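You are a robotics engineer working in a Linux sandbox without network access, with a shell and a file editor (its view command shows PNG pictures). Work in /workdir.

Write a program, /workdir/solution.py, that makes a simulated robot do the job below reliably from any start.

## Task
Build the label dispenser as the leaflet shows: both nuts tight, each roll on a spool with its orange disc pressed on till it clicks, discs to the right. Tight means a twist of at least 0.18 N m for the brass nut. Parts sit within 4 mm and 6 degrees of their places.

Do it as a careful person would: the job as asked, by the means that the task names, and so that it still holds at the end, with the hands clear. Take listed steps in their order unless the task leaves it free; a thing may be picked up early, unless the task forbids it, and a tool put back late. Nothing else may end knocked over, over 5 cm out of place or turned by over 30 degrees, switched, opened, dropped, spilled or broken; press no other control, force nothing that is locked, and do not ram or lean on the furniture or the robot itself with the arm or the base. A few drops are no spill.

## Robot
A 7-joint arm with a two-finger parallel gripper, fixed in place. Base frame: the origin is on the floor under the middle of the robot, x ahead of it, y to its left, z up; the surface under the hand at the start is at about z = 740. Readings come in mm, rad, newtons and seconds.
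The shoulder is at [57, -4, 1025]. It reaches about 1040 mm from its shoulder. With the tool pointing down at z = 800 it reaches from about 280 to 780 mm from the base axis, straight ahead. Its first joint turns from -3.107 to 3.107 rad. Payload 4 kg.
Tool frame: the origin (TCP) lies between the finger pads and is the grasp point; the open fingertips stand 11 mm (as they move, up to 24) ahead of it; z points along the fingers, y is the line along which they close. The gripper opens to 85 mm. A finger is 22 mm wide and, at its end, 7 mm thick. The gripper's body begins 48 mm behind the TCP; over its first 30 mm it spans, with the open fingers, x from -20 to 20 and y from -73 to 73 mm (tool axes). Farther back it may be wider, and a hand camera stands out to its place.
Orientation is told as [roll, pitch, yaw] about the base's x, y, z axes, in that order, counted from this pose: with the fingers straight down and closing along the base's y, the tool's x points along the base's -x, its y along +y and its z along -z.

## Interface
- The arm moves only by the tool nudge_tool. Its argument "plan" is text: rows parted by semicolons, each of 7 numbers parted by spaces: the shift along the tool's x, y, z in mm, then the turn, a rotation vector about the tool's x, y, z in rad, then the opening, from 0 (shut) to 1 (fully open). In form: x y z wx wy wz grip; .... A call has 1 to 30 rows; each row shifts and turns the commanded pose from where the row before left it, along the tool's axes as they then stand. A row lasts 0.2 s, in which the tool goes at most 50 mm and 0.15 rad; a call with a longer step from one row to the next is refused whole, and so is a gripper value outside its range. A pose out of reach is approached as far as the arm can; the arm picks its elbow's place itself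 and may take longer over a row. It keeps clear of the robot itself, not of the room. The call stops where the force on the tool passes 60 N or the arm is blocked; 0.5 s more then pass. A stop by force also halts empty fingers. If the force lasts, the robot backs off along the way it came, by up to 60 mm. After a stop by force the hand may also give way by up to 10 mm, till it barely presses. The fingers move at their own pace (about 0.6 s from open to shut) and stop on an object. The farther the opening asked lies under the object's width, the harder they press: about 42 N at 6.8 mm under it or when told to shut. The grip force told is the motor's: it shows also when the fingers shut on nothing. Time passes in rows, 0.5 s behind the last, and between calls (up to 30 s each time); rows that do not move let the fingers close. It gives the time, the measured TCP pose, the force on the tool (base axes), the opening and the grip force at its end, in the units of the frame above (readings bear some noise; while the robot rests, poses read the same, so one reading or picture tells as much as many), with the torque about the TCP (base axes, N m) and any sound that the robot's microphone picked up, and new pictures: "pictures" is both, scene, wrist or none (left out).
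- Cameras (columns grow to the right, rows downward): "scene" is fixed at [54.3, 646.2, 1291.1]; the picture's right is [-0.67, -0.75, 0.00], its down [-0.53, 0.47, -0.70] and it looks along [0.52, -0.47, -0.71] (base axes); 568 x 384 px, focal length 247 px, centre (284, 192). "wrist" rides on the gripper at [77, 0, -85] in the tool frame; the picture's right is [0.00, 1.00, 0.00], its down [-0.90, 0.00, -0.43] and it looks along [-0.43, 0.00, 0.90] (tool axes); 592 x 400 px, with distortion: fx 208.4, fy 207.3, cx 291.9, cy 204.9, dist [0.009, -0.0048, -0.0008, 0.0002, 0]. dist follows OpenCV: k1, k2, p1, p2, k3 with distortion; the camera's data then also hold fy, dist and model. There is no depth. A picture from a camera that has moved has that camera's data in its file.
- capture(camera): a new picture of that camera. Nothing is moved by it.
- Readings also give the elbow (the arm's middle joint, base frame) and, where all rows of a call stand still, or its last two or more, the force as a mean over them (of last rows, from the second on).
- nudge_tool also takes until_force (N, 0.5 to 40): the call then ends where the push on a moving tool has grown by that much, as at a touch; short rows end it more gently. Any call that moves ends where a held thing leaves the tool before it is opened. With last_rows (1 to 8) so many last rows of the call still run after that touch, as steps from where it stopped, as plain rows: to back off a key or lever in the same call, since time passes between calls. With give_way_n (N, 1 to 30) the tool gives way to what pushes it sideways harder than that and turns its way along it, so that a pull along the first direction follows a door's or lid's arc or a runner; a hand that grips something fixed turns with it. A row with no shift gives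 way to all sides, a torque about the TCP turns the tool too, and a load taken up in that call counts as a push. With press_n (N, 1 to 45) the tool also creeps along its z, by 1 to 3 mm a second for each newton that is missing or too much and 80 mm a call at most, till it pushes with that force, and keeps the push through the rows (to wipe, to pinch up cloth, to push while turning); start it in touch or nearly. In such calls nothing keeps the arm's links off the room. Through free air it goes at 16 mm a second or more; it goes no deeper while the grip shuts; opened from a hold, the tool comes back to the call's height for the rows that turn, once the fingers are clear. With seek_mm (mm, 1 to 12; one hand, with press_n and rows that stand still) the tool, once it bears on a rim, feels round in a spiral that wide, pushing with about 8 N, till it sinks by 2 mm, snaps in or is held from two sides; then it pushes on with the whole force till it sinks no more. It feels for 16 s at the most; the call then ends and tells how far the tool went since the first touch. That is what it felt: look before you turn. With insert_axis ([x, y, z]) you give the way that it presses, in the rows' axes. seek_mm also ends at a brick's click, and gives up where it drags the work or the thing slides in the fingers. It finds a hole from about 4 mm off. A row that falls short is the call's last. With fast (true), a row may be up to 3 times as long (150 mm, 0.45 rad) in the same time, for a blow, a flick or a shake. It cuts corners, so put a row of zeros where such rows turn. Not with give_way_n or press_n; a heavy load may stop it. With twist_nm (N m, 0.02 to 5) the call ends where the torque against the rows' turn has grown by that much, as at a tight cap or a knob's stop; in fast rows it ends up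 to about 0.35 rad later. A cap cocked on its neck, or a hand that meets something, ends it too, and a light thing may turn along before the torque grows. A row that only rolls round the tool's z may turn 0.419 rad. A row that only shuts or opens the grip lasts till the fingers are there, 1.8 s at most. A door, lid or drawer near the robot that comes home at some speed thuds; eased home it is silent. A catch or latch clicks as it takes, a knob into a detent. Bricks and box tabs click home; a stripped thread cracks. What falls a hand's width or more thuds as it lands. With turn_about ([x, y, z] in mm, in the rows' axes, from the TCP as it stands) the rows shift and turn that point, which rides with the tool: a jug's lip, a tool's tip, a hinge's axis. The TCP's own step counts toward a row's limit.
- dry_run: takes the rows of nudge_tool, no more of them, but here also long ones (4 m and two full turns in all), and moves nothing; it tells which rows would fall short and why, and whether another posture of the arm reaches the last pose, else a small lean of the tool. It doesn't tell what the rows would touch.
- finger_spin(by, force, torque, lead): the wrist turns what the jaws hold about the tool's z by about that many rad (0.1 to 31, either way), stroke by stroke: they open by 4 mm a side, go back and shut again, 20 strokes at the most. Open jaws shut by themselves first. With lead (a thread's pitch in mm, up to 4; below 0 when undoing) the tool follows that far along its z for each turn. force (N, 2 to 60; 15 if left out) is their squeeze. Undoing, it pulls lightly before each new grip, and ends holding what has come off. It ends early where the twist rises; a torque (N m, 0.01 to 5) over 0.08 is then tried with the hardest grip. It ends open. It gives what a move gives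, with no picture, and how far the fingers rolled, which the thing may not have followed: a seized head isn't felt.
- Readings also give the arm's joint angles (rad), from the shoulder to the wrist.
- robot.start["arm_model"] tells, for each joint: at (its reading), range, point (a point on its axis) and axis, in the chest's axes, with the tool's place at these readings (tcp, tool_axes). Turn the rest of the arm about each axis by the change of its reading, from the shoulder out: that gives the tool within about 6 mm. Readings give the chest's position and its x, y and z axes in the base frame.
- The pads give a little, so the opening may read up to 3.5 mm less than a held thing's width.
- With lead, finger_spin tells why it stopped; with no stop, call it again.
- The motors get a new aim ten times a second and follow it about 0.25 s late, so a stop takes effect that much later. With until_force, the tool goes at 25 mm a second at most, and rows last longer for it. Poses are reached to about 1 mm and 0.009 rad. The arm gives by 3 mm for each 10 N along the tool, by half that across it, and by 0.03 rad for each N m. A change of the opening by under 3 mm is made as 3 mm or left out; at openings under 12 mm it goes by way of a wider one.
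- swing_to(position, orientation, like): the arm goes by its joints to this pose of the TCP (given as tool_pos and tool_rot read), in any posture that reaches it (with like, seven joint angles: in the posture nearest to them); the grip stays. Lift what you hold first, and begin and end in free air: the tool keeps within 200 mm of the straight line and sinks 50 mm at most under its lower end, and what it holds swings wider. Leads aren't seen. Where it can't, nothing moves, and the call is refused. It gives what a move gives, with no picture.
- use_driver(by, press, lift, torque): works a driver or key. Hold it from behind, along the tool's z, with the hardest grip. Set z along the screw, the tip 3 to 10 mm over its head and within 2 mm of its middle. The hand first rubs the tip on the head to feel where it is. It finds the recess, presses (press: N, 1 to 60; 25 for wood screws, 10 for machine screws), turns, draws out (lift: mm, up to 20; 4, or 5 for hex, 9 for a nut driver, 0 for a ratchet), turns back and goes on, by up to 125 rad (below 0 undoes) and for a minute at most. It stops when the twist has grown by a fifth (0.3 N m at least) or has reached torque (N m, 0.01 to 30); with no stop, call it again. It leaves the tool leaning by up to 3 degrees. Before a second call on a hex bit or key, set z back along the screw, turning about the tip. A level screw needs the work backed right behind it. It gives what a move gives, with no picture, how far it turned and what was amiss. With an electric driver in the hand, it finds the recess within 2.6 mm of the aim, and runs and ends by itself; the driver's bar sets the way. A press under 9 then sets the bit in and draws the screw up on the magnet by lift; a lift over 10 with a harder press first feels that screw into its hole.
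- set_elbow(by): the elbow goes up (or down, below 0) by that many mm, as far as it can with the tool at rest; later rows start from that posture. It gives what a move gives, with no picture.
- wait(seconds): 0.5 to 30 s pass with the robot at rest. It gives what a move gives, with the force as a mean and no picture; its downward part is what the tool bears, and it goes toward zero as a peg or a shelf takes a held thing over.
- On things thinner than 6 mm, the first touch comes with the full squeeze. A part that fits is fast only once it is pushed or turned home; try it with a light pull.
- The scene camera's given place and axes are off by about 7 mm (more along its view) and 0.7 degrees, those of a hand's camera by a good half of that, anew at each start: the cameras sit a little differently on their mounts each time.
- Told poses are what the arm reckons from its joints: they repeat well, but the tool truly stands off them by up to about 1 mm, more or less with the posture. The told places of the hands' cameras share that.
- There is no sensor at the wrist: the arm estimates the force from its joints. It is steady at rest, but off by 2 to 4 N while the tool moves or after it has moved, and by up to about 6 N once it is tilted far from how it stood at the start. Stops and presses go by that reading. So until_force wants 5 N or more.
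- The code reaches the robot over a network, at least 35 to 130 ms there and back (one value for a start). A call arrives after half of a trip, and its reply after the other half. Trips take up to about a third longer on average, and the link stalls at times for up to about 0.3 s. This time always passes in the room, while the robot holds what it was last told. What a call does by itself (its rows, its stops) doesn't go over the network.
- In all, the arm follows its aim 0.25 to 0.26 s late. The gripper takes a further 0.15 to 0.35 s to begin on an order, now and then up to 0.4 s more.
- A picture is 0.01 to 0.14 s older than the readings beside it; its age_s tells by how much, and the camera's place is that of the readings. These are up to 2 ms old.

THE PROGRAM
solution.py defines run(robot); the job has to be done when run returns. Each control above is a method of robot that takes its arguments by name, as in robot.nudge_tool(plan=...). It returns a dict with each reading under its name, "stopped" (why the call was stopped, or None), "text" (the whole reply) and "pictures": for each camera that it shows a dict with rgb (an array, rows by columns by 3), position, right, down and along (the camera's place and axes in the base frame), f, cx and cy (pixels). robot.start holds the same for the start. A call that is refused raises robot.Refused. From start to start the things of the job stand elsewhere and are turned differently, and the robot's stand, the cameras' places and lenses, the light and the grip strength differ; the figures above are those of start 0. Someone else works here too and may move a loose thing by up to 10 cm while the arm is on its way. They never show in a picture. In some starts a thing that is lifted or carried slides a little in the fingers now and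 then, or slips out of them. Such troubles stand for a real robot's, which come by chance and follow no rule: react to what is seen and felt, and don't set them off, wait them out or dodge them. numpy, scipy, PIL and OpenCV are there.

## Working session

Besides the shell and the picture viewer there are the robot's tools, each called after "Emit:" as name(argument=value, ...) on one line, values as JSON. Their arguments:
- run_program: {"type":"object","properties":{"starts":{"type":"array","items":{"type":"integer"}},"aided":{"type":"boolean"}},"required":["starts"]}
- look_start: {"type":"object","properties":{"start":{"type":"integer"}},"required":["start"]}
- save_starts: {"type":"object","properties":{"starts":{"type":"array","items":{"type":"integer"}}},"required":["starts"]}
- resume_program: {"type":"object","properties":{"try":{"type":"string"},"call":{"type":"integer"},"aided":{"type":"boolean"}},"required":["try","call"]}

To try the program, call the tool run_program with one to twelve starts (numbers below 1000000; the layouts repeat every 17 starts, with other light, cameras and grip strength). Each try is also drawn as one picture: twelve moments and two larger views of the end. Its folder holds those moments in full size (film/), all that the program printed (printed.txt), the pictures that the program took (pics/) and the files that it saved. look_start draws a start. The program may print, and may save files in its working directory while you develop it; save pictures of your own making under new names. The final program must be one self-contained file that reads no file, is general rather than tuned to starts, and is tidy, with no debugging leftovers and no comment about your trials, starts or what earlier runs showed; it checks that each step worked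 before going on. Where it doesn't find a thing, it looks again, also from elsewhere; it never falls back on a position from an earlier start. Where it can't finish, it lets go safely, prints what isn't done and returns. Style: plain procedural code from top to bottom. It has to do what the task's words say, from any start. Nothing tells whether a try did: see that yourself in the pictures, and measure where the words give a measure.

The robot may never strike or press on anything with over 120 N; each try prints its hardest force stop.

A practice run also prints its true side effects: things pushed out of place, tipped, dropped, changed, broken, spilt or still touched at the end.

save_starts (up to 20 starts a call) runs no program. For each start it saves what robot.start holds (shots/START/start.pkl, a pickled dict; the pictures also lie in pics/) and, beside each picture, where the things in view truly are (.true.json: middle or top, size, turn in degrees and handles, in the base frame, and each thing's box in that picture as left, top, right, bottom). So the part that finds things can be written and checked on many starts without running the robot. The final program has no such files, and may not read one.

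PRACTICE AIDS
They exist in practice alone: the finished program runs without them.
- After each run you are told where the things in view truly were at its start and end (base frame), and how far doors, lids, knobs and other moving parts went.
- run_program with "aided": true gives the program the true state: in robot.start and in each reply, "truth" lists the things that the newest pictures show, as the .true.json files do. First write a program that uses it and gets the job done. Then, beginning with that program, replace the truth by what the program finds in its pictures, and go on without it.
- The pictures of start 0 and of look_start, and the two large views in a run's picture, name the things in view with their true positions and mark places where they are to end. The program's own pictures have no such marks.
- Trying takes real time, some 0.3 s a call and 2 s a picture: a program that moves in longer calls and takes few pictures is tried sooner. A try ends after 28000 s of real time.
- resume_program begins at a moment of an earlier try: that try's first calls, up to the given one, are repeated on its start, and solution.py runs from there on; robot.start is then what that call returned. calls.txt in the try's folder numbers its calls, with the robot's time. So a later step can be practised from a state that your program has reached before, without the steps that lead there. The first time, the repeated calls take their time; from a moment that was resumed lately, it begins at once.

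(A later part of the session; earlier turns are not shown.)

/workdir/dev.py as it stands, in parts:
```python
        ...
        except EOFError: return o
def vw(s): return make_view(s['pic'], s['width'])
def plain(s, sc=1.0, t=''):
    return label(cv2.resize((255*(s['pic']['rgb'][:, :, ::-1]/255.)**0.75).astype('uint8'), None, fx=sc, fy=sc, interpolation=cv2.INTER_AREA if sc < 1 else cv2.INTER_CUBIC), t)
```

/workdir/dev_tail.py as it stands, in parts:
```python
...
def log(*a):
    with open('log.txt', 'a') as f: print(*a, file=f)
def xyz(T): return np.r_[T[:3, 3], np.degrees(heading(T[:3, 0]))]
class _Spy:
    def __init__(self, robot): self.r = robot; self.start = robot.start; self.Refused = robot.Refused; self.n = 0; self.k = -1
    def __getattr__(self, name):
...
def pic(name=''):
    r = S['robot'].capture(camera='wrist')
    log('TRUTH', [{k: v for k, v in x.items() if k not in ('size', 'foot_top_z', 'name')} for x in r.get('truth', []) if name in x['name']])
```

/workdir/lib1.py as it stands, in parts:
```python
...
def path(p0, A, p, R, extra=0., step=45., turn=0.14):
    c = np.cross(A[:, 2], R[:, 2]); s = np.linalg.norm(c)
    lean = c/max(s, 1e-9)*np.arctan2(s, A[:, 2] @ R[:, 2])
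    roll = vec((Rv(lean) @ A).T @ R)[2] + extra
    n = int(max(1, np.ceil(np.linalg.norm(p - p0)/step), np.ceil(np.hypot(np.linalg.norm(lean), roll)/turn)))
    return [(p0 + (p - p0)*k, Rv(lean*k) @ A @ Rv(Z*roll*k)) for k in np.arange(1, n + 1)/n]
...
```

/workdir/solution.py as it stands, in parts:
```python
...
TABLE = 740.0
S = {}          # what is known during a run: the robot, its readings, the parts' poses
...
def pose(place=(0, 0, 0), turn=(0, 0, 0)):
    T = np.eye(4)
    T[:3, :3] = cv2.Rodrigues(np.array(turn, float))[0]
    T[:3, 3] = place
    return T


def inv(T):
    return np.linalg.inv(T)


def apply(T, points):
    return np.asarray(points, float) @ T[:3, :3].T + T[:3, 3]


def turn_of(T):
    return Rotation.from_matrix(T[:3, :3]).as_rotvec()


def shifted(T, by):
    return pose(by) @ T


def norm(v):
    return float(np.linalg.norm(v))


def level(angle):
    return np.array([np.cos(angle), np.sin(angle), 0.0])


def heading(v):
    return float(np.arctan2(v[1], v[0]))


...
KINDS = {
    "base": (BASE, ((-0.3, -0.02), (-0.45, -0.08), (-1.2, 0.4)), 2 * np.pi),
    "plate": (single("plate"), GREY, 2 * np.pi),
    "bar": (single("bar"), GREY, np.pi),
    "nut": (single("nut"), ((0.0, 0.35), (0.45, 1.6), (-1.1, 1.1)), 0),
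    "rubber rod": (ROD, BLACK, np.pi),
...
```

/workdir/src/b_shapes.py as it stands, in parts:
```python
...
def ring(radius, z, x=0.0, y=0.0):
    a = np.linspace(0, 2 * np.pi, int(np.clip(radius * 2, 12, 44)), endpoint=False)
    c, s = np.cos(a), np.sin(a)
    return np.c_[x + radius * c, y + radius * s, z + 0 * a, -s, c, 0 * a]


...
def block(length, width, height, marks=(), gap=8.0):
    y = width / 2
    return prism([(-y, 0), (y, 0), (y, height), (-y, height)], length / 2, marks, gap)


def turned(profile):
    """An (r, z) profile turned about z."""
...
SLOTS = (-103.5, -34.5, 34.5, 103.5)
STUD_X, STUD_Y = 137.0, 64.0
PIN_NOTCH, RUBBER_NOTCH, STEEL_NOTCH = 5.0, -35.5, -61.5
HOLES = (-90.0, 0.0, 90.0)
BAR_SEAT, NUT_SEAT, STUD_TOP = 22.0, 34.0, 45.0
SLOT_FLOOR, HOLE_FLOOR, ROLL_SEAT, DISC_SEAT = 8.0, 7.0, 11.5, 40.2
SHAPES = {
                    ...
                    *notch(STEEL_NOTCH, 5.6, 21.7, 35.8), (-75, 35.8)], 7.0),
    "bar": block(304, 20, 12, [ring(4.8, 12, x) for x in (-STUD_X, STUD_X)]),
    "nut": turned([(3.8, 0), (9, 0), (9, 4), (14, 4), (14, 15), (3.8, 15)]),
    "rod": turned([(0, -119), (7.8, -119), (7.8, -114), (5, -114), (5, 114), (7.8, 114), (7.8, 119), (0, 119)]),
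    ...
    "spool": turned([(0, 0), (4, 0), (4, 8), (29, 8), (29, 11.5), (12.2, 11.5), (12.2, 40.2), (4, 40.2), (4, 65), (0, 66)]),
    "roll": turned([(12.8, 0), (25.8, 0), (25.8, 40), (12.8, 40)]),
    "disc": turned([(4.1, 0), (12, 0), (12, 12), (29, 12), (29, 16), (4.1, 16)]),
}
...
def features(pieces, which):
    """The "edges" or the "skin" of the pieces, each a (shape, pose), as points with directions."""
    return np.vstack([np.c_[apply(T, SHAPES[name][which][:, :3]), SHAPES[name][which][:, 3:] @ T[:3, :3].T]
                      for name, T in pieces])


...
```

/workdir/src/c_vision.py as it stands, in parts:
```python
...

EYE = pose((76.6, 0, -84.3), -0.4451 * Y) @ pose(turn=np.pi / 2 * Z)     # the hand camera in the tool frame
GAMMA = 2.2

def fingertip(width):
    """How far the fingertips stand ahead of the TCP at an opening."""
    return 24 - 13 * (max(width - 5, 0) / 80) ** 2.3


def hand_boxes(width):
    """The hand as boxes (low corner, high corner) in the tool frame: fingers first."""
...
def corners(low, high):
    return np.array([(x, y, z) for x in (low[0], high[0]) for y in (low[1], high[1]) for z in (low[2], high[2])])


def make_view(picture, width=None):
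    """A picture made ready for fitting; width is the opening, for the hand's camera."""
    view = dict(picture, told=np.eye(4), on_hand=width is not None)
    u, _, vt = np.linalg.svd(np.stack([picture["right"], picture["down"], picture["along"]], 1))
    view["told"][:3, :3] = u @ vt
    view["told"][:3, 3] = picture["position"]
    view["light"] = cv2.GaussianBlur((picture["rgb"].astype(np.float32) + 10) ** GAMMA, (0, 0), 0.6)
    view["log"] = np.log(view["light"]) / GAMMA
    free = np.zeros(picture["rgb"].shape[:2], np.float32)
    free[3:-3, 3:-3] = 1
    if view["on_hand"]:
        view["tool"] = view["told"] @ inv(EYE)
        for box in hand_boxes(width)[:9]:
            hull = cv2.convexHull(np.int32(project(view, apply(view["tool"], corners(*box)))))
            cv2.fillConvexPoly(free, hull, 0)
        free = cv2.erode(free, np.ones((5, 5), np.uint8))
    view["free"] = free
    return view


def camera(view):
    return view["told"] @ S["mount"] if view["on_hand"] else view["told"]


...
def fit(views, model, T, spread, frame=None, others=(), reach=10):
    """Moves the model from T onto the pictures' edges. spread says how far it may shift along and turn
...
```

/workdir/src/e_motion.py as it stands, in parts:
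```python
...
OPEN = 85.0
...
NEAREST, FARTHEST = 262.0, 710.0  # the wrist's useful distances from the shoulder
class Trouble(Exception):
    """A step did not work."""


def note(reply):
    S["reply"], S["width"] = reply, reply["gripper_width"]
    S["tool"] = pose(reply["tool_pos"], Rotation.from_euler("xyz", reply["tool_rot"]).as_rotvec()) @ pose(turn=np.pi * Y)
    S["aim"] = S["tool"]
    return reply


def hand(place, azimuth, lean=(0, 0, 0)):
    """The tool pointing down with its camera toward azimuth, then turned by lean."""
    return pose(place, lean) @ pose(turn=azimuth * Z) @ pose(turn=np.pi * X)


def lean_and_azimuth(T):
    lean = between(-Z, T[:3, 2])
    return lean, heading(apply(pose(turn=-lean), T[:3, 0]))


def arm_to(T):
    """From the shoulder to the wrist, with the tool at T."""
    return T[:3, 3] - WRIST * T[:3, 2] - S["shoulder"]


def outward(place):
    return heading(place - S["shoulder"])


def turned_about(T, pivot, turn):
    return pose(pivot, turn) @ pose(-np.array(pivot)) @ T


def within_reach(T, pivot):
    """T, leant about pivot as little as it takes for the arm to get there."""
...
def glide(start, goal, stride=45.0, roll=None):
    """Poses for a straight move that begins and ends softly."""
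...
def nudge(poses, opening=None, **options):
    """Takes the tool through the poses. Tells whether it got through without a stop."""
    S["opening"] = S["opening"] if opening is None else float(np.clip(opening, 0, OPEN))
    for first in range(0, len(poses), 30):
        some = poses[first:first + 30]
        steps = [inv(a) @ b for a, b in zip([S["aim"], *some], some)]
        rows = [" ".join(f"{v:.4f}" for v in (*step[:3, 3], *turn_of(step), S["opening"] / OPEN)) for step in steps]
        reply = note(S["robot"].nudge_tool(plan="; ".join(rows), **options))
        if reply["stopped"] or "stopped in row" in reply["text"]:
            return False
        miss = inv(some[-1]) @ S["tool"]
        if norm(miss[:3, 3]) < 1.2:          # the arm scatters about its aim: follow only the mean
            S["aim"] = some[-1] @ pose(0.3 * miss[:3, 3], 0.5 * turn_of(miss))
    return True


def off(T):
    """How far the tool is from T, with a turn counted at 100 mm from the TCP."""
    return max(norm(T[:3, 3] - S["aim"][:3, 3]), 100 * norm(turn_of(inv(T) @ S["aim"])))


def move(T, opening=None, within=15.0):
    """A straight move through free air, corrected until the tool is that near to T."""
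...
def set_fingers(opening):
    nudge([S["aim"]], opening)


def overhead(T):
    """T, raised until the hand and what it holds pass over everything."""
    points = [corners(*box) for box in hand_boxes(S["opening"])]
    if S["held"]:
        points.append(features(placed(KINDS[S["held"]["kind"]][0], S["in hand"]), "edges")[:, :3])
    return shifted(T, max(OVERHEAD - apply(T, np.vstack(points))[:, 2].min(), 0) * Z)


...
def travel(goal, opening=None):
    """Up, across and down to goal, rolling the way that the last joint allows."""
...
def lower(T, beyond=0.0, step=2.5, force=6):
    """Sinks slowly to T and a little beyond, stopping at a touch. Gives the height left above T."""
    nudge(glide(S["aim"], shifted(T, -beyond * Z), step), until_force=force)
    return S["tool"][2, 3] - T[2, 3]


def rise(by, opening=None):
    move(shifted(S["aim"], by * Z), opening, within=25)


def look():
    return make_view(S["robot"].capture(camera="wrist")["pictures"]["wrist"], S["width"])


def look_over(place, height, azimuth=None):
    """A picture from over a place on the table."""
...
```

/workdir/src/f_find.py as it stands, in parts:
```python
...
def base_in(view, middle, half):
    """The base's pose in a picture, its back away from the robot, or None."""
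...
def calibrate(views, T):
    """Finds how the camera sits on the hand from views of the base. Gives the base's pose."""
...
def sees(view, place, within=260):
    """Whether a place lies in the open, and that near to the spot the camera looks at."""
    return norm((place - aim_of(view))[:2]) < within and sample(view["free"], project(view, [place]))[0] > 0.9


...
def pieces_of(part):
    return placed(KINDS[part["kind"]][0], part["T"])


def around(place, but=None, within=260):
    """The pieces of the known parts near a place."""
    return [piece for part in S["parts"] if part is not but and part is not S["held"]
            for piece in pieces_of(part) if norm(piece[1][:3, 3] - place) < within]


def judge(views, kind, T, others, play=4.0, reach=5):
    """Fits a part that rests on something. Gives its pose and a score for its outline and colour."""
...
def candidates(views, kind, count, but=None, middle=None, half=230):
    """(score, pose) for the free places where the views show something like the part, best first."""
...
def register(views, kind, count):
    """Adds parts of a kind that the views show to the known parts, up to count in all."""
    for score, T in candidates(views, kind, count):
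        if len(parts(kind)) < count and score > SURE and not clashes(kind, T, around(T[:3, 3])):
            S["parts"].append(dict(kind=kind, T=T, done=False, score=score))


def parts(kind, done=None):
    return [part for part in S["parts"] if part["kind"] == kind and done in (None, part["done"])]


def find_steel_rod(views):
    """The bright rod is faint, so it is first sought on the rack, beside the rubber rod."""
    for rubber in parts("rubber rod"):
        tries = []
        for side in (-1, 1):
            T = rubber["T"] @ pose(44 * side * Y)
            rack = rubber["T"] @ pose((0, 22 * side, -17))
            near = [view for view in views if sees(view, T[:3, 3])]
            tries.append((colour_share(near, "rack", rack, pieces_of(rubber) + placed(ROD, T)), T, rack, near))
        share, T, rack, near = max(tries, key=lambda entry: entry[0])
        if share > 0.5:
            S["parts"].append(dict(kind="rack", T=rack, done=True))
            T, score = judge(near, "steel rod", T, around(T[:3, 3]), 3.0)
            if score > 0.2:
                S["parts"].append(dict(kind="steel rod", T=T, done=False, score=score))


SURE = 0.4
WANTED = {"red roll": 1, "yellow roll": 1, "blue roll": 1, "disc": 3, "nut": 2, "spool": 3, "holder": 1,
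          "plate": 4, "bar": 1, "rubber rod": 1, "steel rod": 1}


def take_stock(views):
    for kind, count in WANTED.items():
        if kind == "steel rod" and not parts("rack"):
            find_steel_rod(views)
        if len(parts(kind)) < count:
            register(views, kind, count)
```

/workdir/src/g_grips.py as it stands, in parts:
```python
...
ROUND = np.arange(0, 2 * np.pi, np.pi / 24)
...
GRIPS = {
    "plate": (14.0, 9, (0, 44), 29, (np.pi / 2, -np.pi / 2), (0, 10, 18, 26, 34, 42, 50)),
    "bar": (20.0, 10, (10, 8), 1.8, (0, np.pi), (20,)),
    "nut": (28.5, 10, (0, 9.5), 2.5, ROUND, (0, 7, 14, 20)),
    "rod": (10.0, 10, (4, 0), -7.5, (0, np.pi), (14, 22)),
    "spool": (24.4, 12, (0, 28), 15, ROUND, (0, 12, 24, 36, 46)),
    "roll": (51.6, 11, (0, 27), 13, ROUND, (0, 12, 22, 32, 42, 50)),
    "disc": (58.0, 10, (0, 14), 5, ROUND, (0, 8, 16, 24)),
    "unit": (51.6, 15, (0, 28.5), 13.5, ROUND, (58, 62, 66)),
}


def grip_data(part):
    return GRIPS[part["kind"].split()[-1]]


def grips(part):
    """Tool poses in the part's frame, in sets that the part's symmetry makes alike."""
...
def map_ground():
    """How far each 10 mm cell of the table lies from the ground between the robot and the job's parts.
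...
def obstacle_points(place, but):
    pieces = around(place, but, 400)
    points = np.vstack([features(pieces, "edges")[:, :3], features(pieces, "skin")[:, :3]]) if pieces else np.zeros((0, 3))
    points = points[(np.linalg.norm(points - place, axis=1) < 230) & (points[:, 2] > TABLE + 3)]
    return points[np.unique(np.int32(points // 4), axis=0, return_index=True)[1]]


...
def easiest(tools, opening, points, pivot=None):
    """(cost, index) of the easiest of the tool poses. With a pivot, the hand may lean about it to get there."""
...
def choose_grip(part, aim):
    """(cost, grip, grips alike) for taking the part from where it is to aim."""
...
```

View /workdir/tmp/a.png

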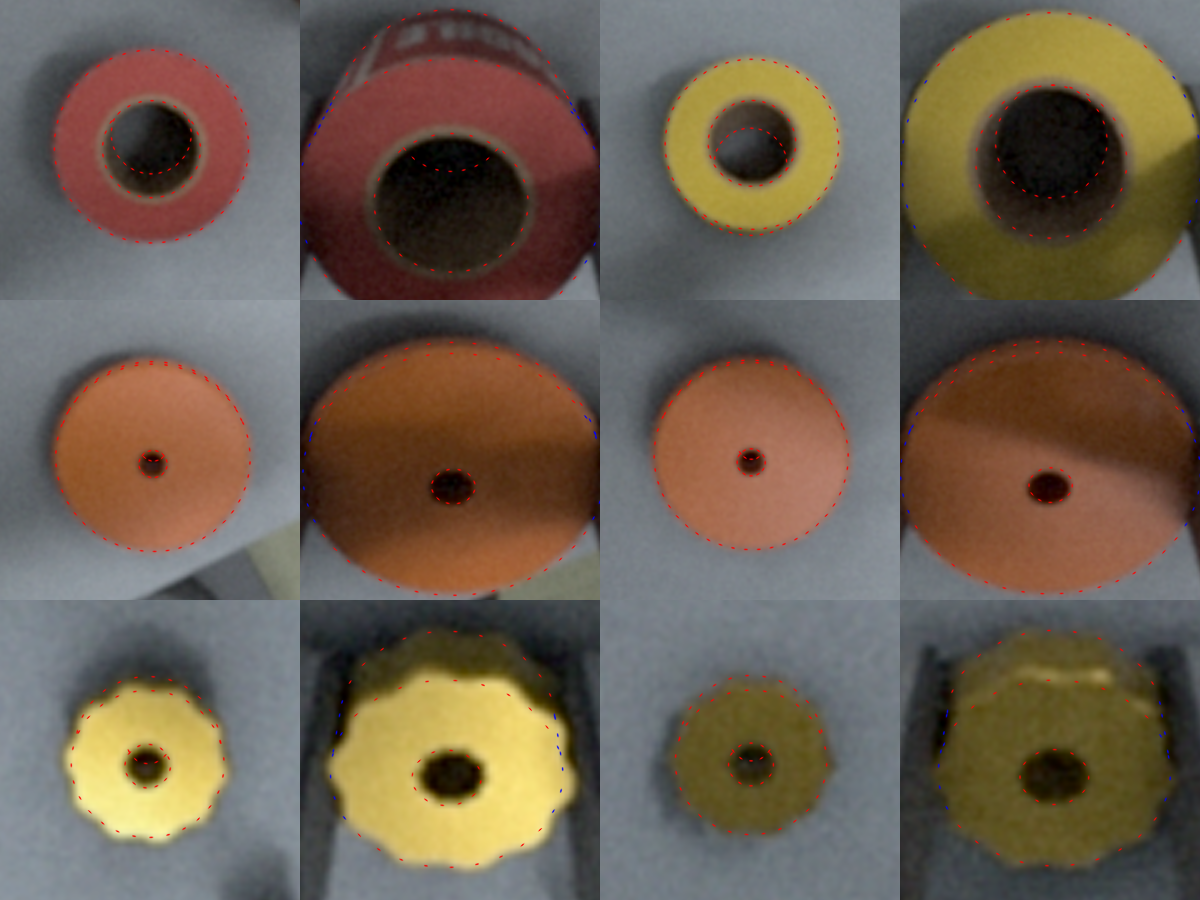

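```bash
cd /workdir && cp -r src tmp/src_015 && python - <<'E'
def sub(f, *pairs):
    s=open(f).read()
    for a,b in pairs:
        assert a in s, (f,a)
        s=s.replace(a,b)
    open(f,'w').write(s)
sub('src/b_shapes.py',
 ('block(304, 20, 12, [ring(4.8, 12, x) for x in (-STUD_X, STUD_X)])','block(303.4, 19.7, 11.7, [ring(5, 11.7, x) for x in (-STUD_X, STUD_X)])'),
 ('turned([(3.8, 0), (9, 0), (9, 4), (14, 4), (14, 15), (3.8, 15)])','turned([(4, 0), (9, 0), (9, 3.8), (13.7, 3.8), (13.7, 14.8), (4, 14.8)])'),
 ('turned([(12.8, 0), (25.8, 0), (25.8, 40), (12.8, 40)])','turned([(13.1, 0), (26, 0), (26, 40.1), (13.1, 40.1)])'),
 ('turned([(4.1, 0), (12, 0), (12, 12), (29, 12), (29, 16), (4.1, 16)])','turned([(4.1, 0), (12, 0), (12, 12.3), (28.5, 12.3), (28.5, 16.5), (4.1, 16.5)])'),
 ('BAR_SEAT, NUT_SEAT, STUD_TOP = 22.0, 34.0, 45.0','BAR_SEAT, NUT_SEAT, NUT_START, PITCH = 22.0, 34.0, 41.5, 1.25'),
 ('8.0, 7.0, 11.5, 40.2','8.0, 7.3, 12.0, 40.2'))
sub('src/c_vision.py',
 ('EYE = pose((76.6, 0, -84.3), -0.4451 * Y) @ pose(turn=np.pi / 2 * Z)     # the hand camera in the tool frame\n',''),
 ('''def make_view(picture, width=None):
    """A picture made ready for fitting; width is the opening, for the hand's camera."""
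    view = dict(picture, told=np.eye(4), on_hand=width is not None)
    u, _, vt = np.linalg.svd(np.stack([picture["right"], picture["down"], picture["along"]], 1))
    view["told"][:3, :3] = u @ vt
    view["told"][:3, 3] = picture["position"]
''','''def told_pose(picture):
    T = pose(picture["position"])
    u, _, vt = np.linalg.svd(np.stack([picture["right"], picture["down"], picture["along"]], 1))
    T[:3, :3] = u @ vt
    return T


def make_view(picture, width=None):
    """A picture made ready for fitting; width is the opening, for the hand's camera."""
    view = dict(picture, told=told_pose(picture), on_hand=width is not None)
'''),
 ('inv(EYE)','inv(S["eye"])'))
sub('src/e_motion.py',
 ('''    S["aim"] = S["tool"]
    return reply''','''    S["aim"] = S["tool"]
    S["clicked"] |= "click" in reply["text"]
    return reply'''),
 ('''    """Takes the tool through the poses. Tells whether it got through without a stop."""
    S["opening"] = S["opening"] if opening is None else float(np.clip(opening, 0, OPEN))
''','''    """Takes the tool through the poses, with one opening or one for each. Tells whether there was no stop."""
    openings = np.clip(np.broadcast_to(S["opening"] if opening is None else opening, len(poses)), 0, OPEN)
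    S["opening"] = float(openings[-1])
'''),
 ('''S["opening"] / OPEN)) for step in steps]
''','''width / OPEN))
                for step, width in zip(steps, openings[first:])]
'''),
 ('''        if reply["stopped"] or''','''        if S["held"] and S["opening"] == 0 and S["width"] < S["gripped width"] - 5:
            part, S["held"] = S["held"], None
            log('DROP', part['kind']); S['robot'].wait(seconds=1.5); pic(part['kind'].split()[-1])
            raise Trouble(f"the {part['kind']} slipped out of the fingers")
        if reply["stopped"] or'''))
sub('src/g_grips.py',
 ('"nut": (28.5, 10, (0, 9.5), 2.5, ROUND','"nut": (29.4, 10, (0, 9.5), 3, ROUND'),
 ('"disc": (58.0,','"disc": (57.3,'),
 ('''ROUND, (58, 62, 66)),
''','''ROUND, (58, 62, 66)),
    "press": (16.0, 0, (11, 16.5), 16.5, ROUND, (6, 14, 22, 30)),
'''))
sub('src/f_find.py',
 ('''            S["parts"].append(dict(kind=kind, T=T, done=False, score=score))


def parts(kind, done=None):
    return [part for part in S["parts"] if part["kind"] == kind and done in (None, part["done"])]
''','''            add_part(kind, T)
            log('found', kind, xyz(T), round(score, 2))


def add_part(kind, T, on=None):
    S["parts"].append(dict(kind=kind, T=T, on=on))
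    return S["parts"][-1]


def forget(*gone):
    S["parts"] = [part for part in S["parts"] if not any(part is other for other in gone)]


def parts(kind):
    return [part for part in S["parts"] if part["kind"] == kind]
'''),
 ('S["parts"].append(dict(kind="rack", T=rack, done=True))','add_part("rack", rack)'),
 ('S["parts"].append(dict(kind="steel rod", T=T, done=False, score=score))','add_part("steel rod", T)'),
 ('''"steel rod": 1}


def take_stock(views):
    for kind, count in WANTED.items():
        if kind == "steel rod" and not parts("rack"):
            find_steel_rod(views)
        if len(parts(kind)) < count:
            register(views, kind, count)
''','''"steel rod": 1, "unit": 0}


def missing():
    return [kind for kind, count in S["wanted"].items() if len(parts(kind)) < count]


def take_stock(views):
    for kind in missing():
        if kind == "steel rod" and not parts("rack"):
            find_steel_rod(views)
        if kind in missing():
            register(views, kind, S["wanted"][kind])
'''))
E
cat > src/h_skills.py <<'E'
# ---------------------------------------------------------------- keeping track

def load_of(anchor):
    return [part for part in S["parts"] if part["on"] is anchor]


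def move_anchor(anchor, T):
    """Notes a new pose for the base or the holder, and so for all that stands on it."""
    change = T @ inv(anchor["T"])
    for part in [anchor, *load_of(anchor)]:
        part["T"] = change @ part["T"]


def follow(view, anchor, play):
    """Fits the base or the holder anew, up to play from where it was."""
    old, model = anchor["T"], KINDS[anchor["kind"]][0]
    load = [piece for part in load_of(anchor) for piece in pieces_of(part)]
    others = pieces_of(S["held"]) if S["held"] else []
    if anchor["kind"] == "holder":
        model = model + [(name, inv(old) @ T) for name, T in load]
    else:
        others = others + load
    new, quality = fit([view], model, old, (play, play, 0, 0, 0, 0.003 * play), others=others, reach=int(3 + 2 * play))
    log('follow', anchor['kind'], xyz(new) - xyz(old), round(quality, 2))
    if quality < 0.3:
        raise Trouble(f"the {anchor['kind']} is not where it was")
    move_anchor(anchor, new)


def least_score(kind):
    return 0.2 if kind == "steel rod" else 0.33


def seen_again(view, part):
    """Fits a loose part where it was, or else seeks it close by. Tells whether the view shows it."""
    kind, place = part["kind"], part["T"][:3, 3]
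    T, score = judge([view], kind, part["T"], around(place, part))
    log('again', kind, xyz(T) - xyz(part['T']), round(score, 2))
    if score < SURE:
        other_score, other = (candidates([view], kind, 1, part, place, 130) or [(0, None)])[0]
        log('sought', round(other_score, 2), None if other is None else xyz(other))
        if other_score > max(SURE, score + 0.1):
            T, score = other, other_score
    if score > least_score(kind):
        part["T"] = T
    return score > least_score(kind)


def vantage(part, grip):
    """A pose for looking at a part, turned as the grip is."""
    length = np.ptp(features(KINDS[part["kind"]][0], "edges")[:, :3], axis=0).max()
    T = part["T"] @ grip @ pose((-20, 0, -45 - 0.3 * length))
    return within_reach(overhead(T), part["T"][:3, 3])


def alike_poses(a, b, kind, within):
    """Whether two poses of a part put its outline in the same place."""
    if KINDS[kind][2] == 0:
        points = np.array([(0, 0, 0), (0, 0, 50)])
    else:
        points = features(KINDS[kind][0], "edges")[:, :3]
    return np.linalg.norm(apply(a, points) - apply(b, points), axis=1).max() < within


# ---------------------------------------------------------------- taking and placing

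def approach(part, aim):
    """Brings the open fingers to just above the part, making sure on the way that it is still there.
    Gives the grip and the grips alike."""
    kind, (width, spare) = part["kind"], grip_data(part)[:2]
    for _ in range(5):
        cost, grip, alike = choose_grip(part, aim)
        if grip is None:
            raise Trouble(f"the {kind} is out of reach")
        log('take', kind, xyz(part['T']), 'cost', round(cost, 1), 'tilt', round(np.degrees(norm(lean_and_azimuth(part['T'] @ grip)[0]))))
        before = part["T"]
        travel(vantage(part, grip), OPEN)
        if not seen_again(look(), part):
            raise Trouble(f"the {kind} is not where it was")
        if not alike_poses(before, part["T"], kind, 6):
            continue
        T = part["T"] @ grip
        top = obstacle_points(T[:3, 3], None)
        top = top[np.linalg.norm(top[:, :2] - T[:2, 3], axis=1) < 70, 2].max()
        move(overhead(T), width + spare)
        move(shifted(T, (top + 6 - apply(T, corners(*hand_boxes(width)[0]))[:, 2].min()) * Z), within=1.5)
        close, score = judge([look()], kind, part["T"], around(T[:3, 3], part), 2.0)
        log('close', xyz(close) - xyz(part['T']), round(score, 2))
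        if score > 0.6 * least_score(kind) and alike_poses(close, part["T"], kind, 4):
            part["T"] = close
            return grip, alike
    raise Trouble(f"the {kind} does not stay in its place")


def take(part, aim):
    """Grips the part in a way that suits its aim."""
    grip, alike = approach(part, aim)
    left = lower(part["T"] @ grip, step=5)
    log('left', round(left, 1), 'off', round(off(part["T"] @ grip), 1))
    if left > 2.5:
        raise Trouble(f"the fingers met something at the {part['kind']}")
    set_fingers(0)
    if not -4 < S["width"] - grip_data(part)[0] < 2:
        raise Trouble(f"the {part['kind']} is not between the fingers")
    in_hand = inv(grip)
    in_hand[[0, 2], 3] = (inv(S["tool"]) @ part["T"])[[0, 2], 3]
    S.update({"held": part, "grip": grip, "alike": alike, "in hand": in_hand, "gripped width": S["width"]})
    part.update(on=None, home=part["T"])


def in_fingers(view, spread):
    """The held part's pose in the tool frame as the view shows it, and how well it is seen."""
    tool = view["tool"]
    spot = tool @ pose((fingertip(S["width"]) - 10) * Z)
    T, quality = fit([view], KINDS[S["held"]["kind"]][0], tool @ S["in hand"], spread, spot, reach=4 + int(2 * spread[2]))
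    change = inv(spot) @ T @ inv(tool @ S["in hand"]) @ spot
    log('   in hand', S['held']['kind'], change[:3, 3], round(np.degrees(turn_of(change))[1], 1), round(quality, 2))
    return inv(tool) @ T, quality


def check_hold(view):
    """Finds out whether the held part has slid in the fingers, and where to."""
    still, quality = in_fingers(view, (1, 0.4, 0, 0, 0, 0.003))
    slid, slid_quality = in_fingers(view, (7, 0.6, 7, 0, 0.12, 0.005))
    if slid_quality > quality + 0.12 or not alike_poses(still, S["in hand"], S["held"]["kind"], 1.5):
        log('SLID')
        still = slid
    S["in hand"] = still
    S["held"]["T"] = view["tool"] @ still


def bring(anchor, place, gap):
    """Carries the held part to gap above its place on the anchor, checks both by picture, and lines them up.
    Gives the tool's pose with the part in its place."""
    aim = anchor["T"] @ place
    points = obstacle_points(aim[:3, 3], S["held"])
    index = easiest([aim @ G for G in S["alike"]], S["width"] + 6, points, aim[:3, 3])[1]
    twin = S["alike"][index] @ inv(S["grip"])
    over = shifted(within_reach(aim @ twin @ inv(S["in hand"]), aim[:3, 3]), (gap + 12) * Z)
    if off(over) < 15:
        move(over)
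    else:
        travel(over)
    view = look()
    check_hold(view)
    follow(view, anchor, 2.0)
    aim = anchor["T"] @ place
    seat = within_reach(aim @ twin @ inv(S["in hand"]), aim[:3, 3])
    move(shifted(seat, gap * Z), within=0.6)
    return seat


def insert(anchor, place, depth, caught):
    """Sets the held part into its place, depth below the opening's rim. Where it stops higher than caught above
    that place, it feels for the opening, then lifts, looks and tries again."""
    for _ in range(3):
        seat = bring(anchor, place, depth + 5)
        left = lower(seat, 4.0)
        log('seated', round(left, 2))
        if left > 2.5:
            left = lower(seat, 4.0, force=10)
            log('pushed', round(left, 2))
        if left > caught:
            nudge([S["aim"]], press_n=9, seek_mm=4, insert_axis=(-S["aim"][2, :3]).tolist())
            left = S["tool"][2, 3] - seat[2, 3]
            log('sought', round(left, 2), S['tool'][:2, 3] - seat[:2, 3])
        if left <= caught:
            return
        move(shifted(seat, (depth + 17) * Z))
    raise Trouble(f"the {S['held']['kind']} does not go in")


def let_go(spare=6):
    """Opens the fingers a little and draws them up and clear."""
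    part = S["held"]
    part["T"] = S["tool"] @ S["in hand"]
    set_fingers(S["gripped width"] + spare)
    S["held"] = None
    rise(35)


def confirm(part, anchor, place):
    """Checks by picture that the part lies in its place, and notes it there."""
    kind, near = part["kind"], (anchor["T"] @ place)[:3, 3]
    travel(within_reach(overhead(S["tool"] @ pose((-20, 0, -25))), near), OPEN)
    view = look()
    follow(view, anchor, 4.0)
    aim, model, others = anchor["T"] @ place, KINDS[kind][0], around(near, part)
    snug, quality = fit([view], model, aim, (1.5, 1.5, 1, 0, 0, 0.01), others=others, reach=4)
    loose, loose_quality = fit([view], model, aim, (6, 6, 6, 0.07, 0.07, 0.05), others=others, reach=12)
    log('confirm', kind, (inv(aim) @ snug)[:3, 3], round(quality, 2), '|', (inv(aim) @ loose)[:3, 3], np.degrees(turn_of(inv(aim) @ loose)), round(loose_quality, 2))
    if loose_quality > quality + 0.12 and not alike_poses(loose, aim, kind, 4):
        part["T"] = loose
        raise Trouble(f"the {kind} sits askew")
    if quality < 0.25:
        raise Trouble(f"the {kind} is not in its place")
    part.update(T=aim, on=anchor)


def handiest(kind, aim):
    """The loose part of a kind that is easiest to take to aim."""
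    loose = [part for part in parts(kind) if part["on"] is None or kind == "unit" and part["on"] is not S["base"]]
    if not loose:
        raise Trouble(f"no {kind} is in sight")
    return min(loose, key=lambda part: choose_grip(part, aim)[0])


def fit_part(kind, anchor, place, depth, caught):
    """Takes a part of a kind and sets it into its place on the anchor."""
    part = handiest(kind, anchor["T"] @ place)
    take(part, anchor["T"] @ place)
    insert(anchor, place, depth, caught)
    let_go()
    confirm(part, anchor, place)
    return part


# ---------------------------------------------------------------- the nuts

NUT_CLEAR = 39.0        # the opening that lets the fingers swing round a nut
TIGHT = 0.22            # N m; the pads slip before they can do the thread harm


def stroke_poses(nut):
    """The tool's poses for one clockwise stroke on a nut. Upright, the camera keeps to the side, away from the
    leaflet; where the arm is too short for that, the hand leans back and swings round the nut."""
    centre = nut["T"][:3, 3]
    for tilt in np.radians((0, 10, 13, 16, 19, 22)):
        azimuth, sweep = (outward(centre), 1.5) if tilt else (heading(S["base"]["T"][:3, 1]) - 1.65, 2.0)
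        depth = (5.5 - 11 * np.sin(tilt)) / np.cos(tilt) - fingertip(GRIPS["nut"][0])
        T = hand(centre + 9.5 * Z, azimuth, tilt * np.cross(level(azimuth), Z)) @ pose(depth * Z)
        poses = [turned_about(T, centre, angle * Z) for angle in np.linspace(sweep / 2, -sweep / 2, 6)]
        if max(norm(arm_to(T)) for T in poses) < FARTHEST + 4:
            break
    return poses, sweep


def screw(nut, turns):
    """Turns a nut down by so many turns, or until it resists twice with a tight nut's twist. Tells whether it did."""
    poses, sweep = stroke_poses(nut)
    log('sweep', sweep)
    travel(shifted(poses[0], 20 * Z), NUT_CLEAR)
    move(shifted(poses[0], 15 * Z), within=1.0)
    if lower(poses[0]) > 2.5:
        raise Trouble("the fingers met something at the nut")
    left, at, firm, rows = turns * 2 * np.pi, 0, 0, 5
    while left > 0.15 and firm < 2:
        poses = stroke_poses(nut)[0]
        rows = min(rows, max(round(5 * left / sweep), 1))
        back = poses[:at][::-1] if at + rows > 5 else []
        at = 0 if back else at
        ahead = poses[at:at + rows + 1]
        nudge(back + ahead, [NUT_CLEAR] * len(back) + [0] * len(ahead), fast=True)
        gripped = S["reply"]
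        set_fingers(NUT_CLEAR)
        if abs(gripped["gripper_width"] - GRIPS["nut"][0]) > 3:
            raise Trouble("the nut is not between the fingers")
        twist = gripped["wrist_torque"][2] - S["reply"]["wrist_torque"][2]
        pull = np.subtract(gripped["force"], S["reply"]["force"]) * (1, 1, 0)
        log('twist', round(twist, 2), 'pull', pull, 'left', round(left, 1))
        sunk = min(PITCH * rows * sweep / 5 / (2 * np.pi), nut["T"][2, 3] - TABLE - NUT_SEAT)
        nut["T"] = shifted(nut["T"], 0.1 * pull - sunk * Z)
        left, at, firm = left - rows * sweep / 5, at + rows, firm + (twist >= TIGHT)
        rows = 1 if twist > 0.5 * TIGHT else min(rows + 1, 5)
    pic('nut')
    rise(35)
    return firm >= 2


def tighten(nut):
    if not screw(nut, (nut["T"][2, 3] - TABLE - NUT_SEAT) / PITCH + 3):
        raise Trouble("the nut does not get tight")
    x = STUD_X * np.sign((inv(S["base"]["T"]) @ nut["T"])[0, 3])
    confirm(nut, S["base"], pose((x, STUD_Y, NUT_SEAT)))


# ---------------------------------------------------------------- the spools

def note_seated_spools():
    holder = parts("holder")[0]
    for spool in parts("spool"):
        flange = apply(inv(holder["T"]) @ spool["T"], 10 * Z)
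        if spool["T"][2, 2] > 0.995 and min(norm(flange - (x, 0, HOLE_FLOOR + 10)) for x in HOLES) < 3.5:
            spool.update(T=holder["T"] @ pose((*flange[:2], HOLE_FLOOR)), on=holder)


def seat_spools():
    """Stands each loose spool in a free hole of the holder."""
    holder = parts("holder")[0]
    while any(spool["on"] is None for spool in parts("spool")):
        taken = [(inv(holder["T"]) @ part["T"])[0, 3] for part in load_of(holder)]
        free = [x for x in HOLES if all(abs(x - other) > 20 for other in taken)]
        loose = [spool["T"][:3, 3] for spool in parts("spool") if spool["on"] is None]
        x = max(free, key=lambda x: min(norm(apply(holder["T"], x * X) - place) for place in loose))
        fit_part("spool", holder, pose((x, 0, HOLE_FLOOR)), 8, 3)


def press_disc(disc, holder, place):
    """Pushes the disc down with a fingertip on either side of the spool's pin, till it clicks."""
    home = holder["T"] @ place
    tools = [home @ G for alike in grips(dict(kind="press")) for G in alike]
    T = tools[easiest(tools, GRIPS["press"][0], obstacle_points(home[:3, 3], disc))[1]]
    travel(shifted(T, 25 * Z), GRIPS["press"][0])
    move(shifted(T, 18 * Z), within=1.0)
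    log('touch', lower(T))
    for force in (30, 40):
        if not S["clicked"]:
            log('press', force, lower(T, 16.0, 2.0, force), S['clicked'])
    rise(35)
    if not S["clicked"]:
        raise Trouble("the disc does not click")
    confirm(disc, holder, place)


def load_spool(colour):
    """Puts a roll and a disc on the foremost spool, which makes a unit of the three."""
    attempt(seat_spools)
    holder = parts("holder")[0]
    spool = min(parts("spool"), key=lambda spool: (inv(S["base"]["T"]) @ spool["T"])[1, 3])
    place = inv(holder["T"]) @ spool["T"]
    roll = attempt(fit_part, colour + " roll", holder, place @ pose(ROLL_SEAT * Z), 54, 20)
    S["clicked"] = False
    disc = attempt(fit_part, "disc", holder, place @ pose((DISC_SEAT + 3) * Z), 23, 12)
    attempt(press_disc, disc, holder, place @ pose(DISC_SEAT * Z))
    forget(spool, roll, disc)
    add_part("unit", holder["T"] @ place, holder)
    for kind, change in (("spool", -1), (colour + " roll", -1), ("disc", -1), ("unit", 1)):
        S["wanted"][kind] += change


E
cat > src/y_start.py <<'E'
# ---------------------------------------------------------------- looking round

# Places to look from, in the base's frame: x, y, height, and the camera's turn from the back.
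STATIONS = ((0, -20, 220, 0), (-270, 20, 200, 0), (-240, -200, 170, 0), (0, -180, 170, 0),
            (-40, 0, 140, 1.5), (40, 0, 140, -1.5), (290, 50, 220, 0), (290, -130, 220, 0))
MORE_STATIONS = ((-300, 100, 230, 0), (-370, -90, 200, 0.8), (-120, -280, 170, 0), (150, -260, 170, 0),
                 (380, -200, 240, -0.8), (380, 40, 260, -0.5), (-150, -90, 150, 0.6), (170, -70, 160, -0.6))


def look_from(B, stations):
    views = []
    for x, y, height, turn in stations:
        place = apply(B, (x, y, 0))
        if norm((place - S["shoulder"])[:2]) > NEAREST - 40:
            views.append(look_over(place, height, heading(B[:3, 1]) + turn))
    return views


def find_parts(views):
    """Finds the parts that are not known yet, looking from elsewhere too if the views do not show them all."""
    take_stock(views)
    for station in MORE_STATIONS:
        if missing():
            log('missing', missing())
            new = look_from(S["base"]["T"], [station])
            take_stock(new)
    if missing():
        raise Unfinished("not found: " + ", ".join(missing()))
    note_seated_spools()
    map_ground()


def survey():
    """Finds the base, sets up the hand's camera on it, and takes stock of the parts around it."""
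    B = base_in(make_view(S["robot"].start["pictures"]["scene"]), (400, 100), 800)
    views = look_from(B, STATIONS)
    B = base_in(views[0], B[:3, 3], 80)
    S["base"] = add_part("base", calibrate(views, pose((*B[:2, 3], TABLE), heading(B[:3, 0]) * Z)))
    log('mount', S['mount'][:3, 3], np.degrees(turn_of(S['mount'])), 'base', xyz(S['base']['T']))
    find_parts(views)


def survey_again():
    """Checks the loose parts against new pictures and seeks those that have gone from their places."""
    views = look_from(S["base"]["T"], STATIONS)
    for part in list(S["parts"]):
        if part["on"] is None and part["kind"] not in ("base", "holder", "rack"):
            near = [view for view in views if sees(view, part["T"][:3, 3])]
            part["T"], score = judge(near, part["kind"], part["T"], around(part["T"][:3, 3], part))
            if score < least_score(part["kind"]):
                log('gone', part['kind'], round(score, 2))
                forget(part)
    find_parts(views)


# ---------------------------------------------------------------- when a step goes wrong

def put_back():
    """Sets the held part down where it was taken from."""
    part = S["held"]
    T = within_reach(part["home"] @ inv(S["in hand"]), part["home"][:3, 3])
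    travel(shifted(T, 20 * Z))
    lower(T, 8.0)
    let_go()


def free_hand():
    """Lets go of whatever is in the fingers and lifts them clear."""
    if S["held"]:
        try:
            put_back()
        except Trouble as trouble:
            print(trouble)
    set_fingers(S["width"] + 8)
    S["held"] = None
    nudge(glide(S["aim"], overhead(S["aim"]), 25.0))


def attempt(step, *details):
    """Does a step; if it goes wrong, frees the hand, looks round again and tries anew."""
    for _ in range(5):
        try:
            return step(*details)
        except Trouble as trouble:
            print(f"Trying again: {trouble}.")
            log('TROUBLE', trouble)
            free_hand()
            survey_again()
    raise Unfinished("it went wrong five times")


E
cat > src/z_run.py <<'E'
# ---------------------------------------------------------------- the job

def begin(robot):
    S.update(robot=robot, mount=np.eye(4), opening=OPEN, held=None, clicked=False, parts=[], wanted=dict(WANTED))
    note(robot.start)
    joints = robot.start["arm_model"]["point"]
    S["shoulder"] = np.array(robot.start["chest position"]) + (*joints[0][:2], joints[1][2])
    S["eye"] = inv(S["tool"]) @ told_pose(robot.start["pictures"]["wrist"])


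def fit_plates():
    for x in SLOTS[::-1]:
        attempt(fit_part, "plate", S["base"], pose((x, 0, SLOT_FLOOR)), 10, 2.5)


def fit_bar():
    attempt(fit_part, "bar", S["base"], pose((0, STUD_Y, BAR_SEAT)), 23, 14)


def fit_nuts():
    """The first nut stops short of the bar, which would tip up at its other end; then both are tightened in turn."""
    first = attempt(fit_part, "nut", S["base"], pose((-STUD_X, STUD_Y, NUT_START)), 4, 2.2)
    attempt(screw, first, (NUT_START - NUT_SEAT - 0.5) / PITCH)
    second = attempt(fit_part, "nut", S["base"], pose((STUD_X, STUD_Y, NUT_START)), 4, 2.2)
    for nut in (second, first, second):
        attempt(tighten, nut)


def fit_rods():
    for kind, y in (("rubber rod", RUBBER_NOTCH), ("steel rod", STEEL_NOTCH)):
        attempt(fit_part, kind, S["base"], pose((0, y, 34.7)), 14, 7)


def fit_roll(colour, x):
    load_spool(colour)
    attempt(fit_part, "unit", S["base"], pose((x - 32.5, PIN_NOTCH, 54), np.pi / 2 * Y), 16, 8)


def run(robot):
    begin(robot)
    steps = [("finding the parts", survey), ("the side plates", fit_plates), ("the locking bar", fit_bar),
             ("the nuts", fit_nuts), ("the rods", fit_rods), ("the red roll", fit_roll, "red", -69),
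             ("the yellow roll", fit_roll, "yellow", 0), ("the blue roll", fit_roll, "blue", 69)]
    try:
        while steps:
            steps[0][1](*steps[0][2:])
            log('DONE', steps[0][0])
            steps.pop(0)
        print("The dispenser is built.")
    except (Trouble, Unfinished, robot.Refused) as reason:
        print(f"Stopped ({reason}). Not done: {', '.join(step[0] for step in steps)}.")
        log('STOPPED', reason)
    free_hand()
    nudge(glide(S["aim"], within_reach(shifted(S["aim"], 60 * Z), S["aim"][:3, 3])), OPEN)
E
python - <<'E'
s=open('/workdir/src/e_motion.py').read()
s=s.replace('''    """A step did not work."""
''','''    """A step did not work; it may be tried again."""


class Unfinished(Exception):
    """The job cannot be finished."""
''')
open('/workdir/src/e_motion.py','w').write(s)
s=open('/workdir/dev_tail.py').read()
s=s.replace("log('TRUTH', [{k: v for k, v in x.items() if k not in ('size', 'foot_top_z', 'name')} for x in r.get('truth', []) if name in x['name']])","log('TRUTH', [(*[int(c) for c in x['centre']], int(x['yaw']), x['tilt']) for x in r.get('truth') or [] if name in x['name']])")
s=s.replace("self.r = robot;","self.r = robot; _pickle.dump(robot.start, open('start.pkl', 'wb'));")
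open('/workdir/dev_tail.py','w').write(s)
s=open('/workdir/dev.py').read()
s=s.replace("def vw(s): return make_view(s['pic'], s['width'])","def vw(s):\n    S['eye'] = s['state'].get('eye', pose((76.6, 0, -84.3), -0.4451 * Y) @ pose(turn=np.pi / 2 * Z))\n    return make_view(s['pic'], s['width'])\nlog = print")
open('/workdir/dev.py','w').write(s)
E
./mk.sh; python -m pyflakes solution.py 2>/dev/null | head; python - <<'E'
import pickle,sys
sys.path.insert(0,'/workdir')
from dev import *
exec(open('/workdir/src/z_run.py').read())
class R: pass
for k in (0,1,2,3):
    r=R(); r.start=pickle.load(open(f'/workdir/shots/{k}/start.pkl','rb')); begin(r); print(S['eye'][:3,3], np.degrees(turn_of(S['eye'])), 'click' in r.start['text'])
E
```

```text
1446 solution.py
[ 76.3  -0.2 -84.3] [-20.17 -19.98  88.35] False
[ 76.4   0.4 -84.4] [-20.15 -20.06  88.45] False
[ 76.6   -0.52 -84.4 ] [-20.05 -20.    88.42] False
[ 76.92  -0.5  -84.18] [-20.01 -19.98  88.37] False
```

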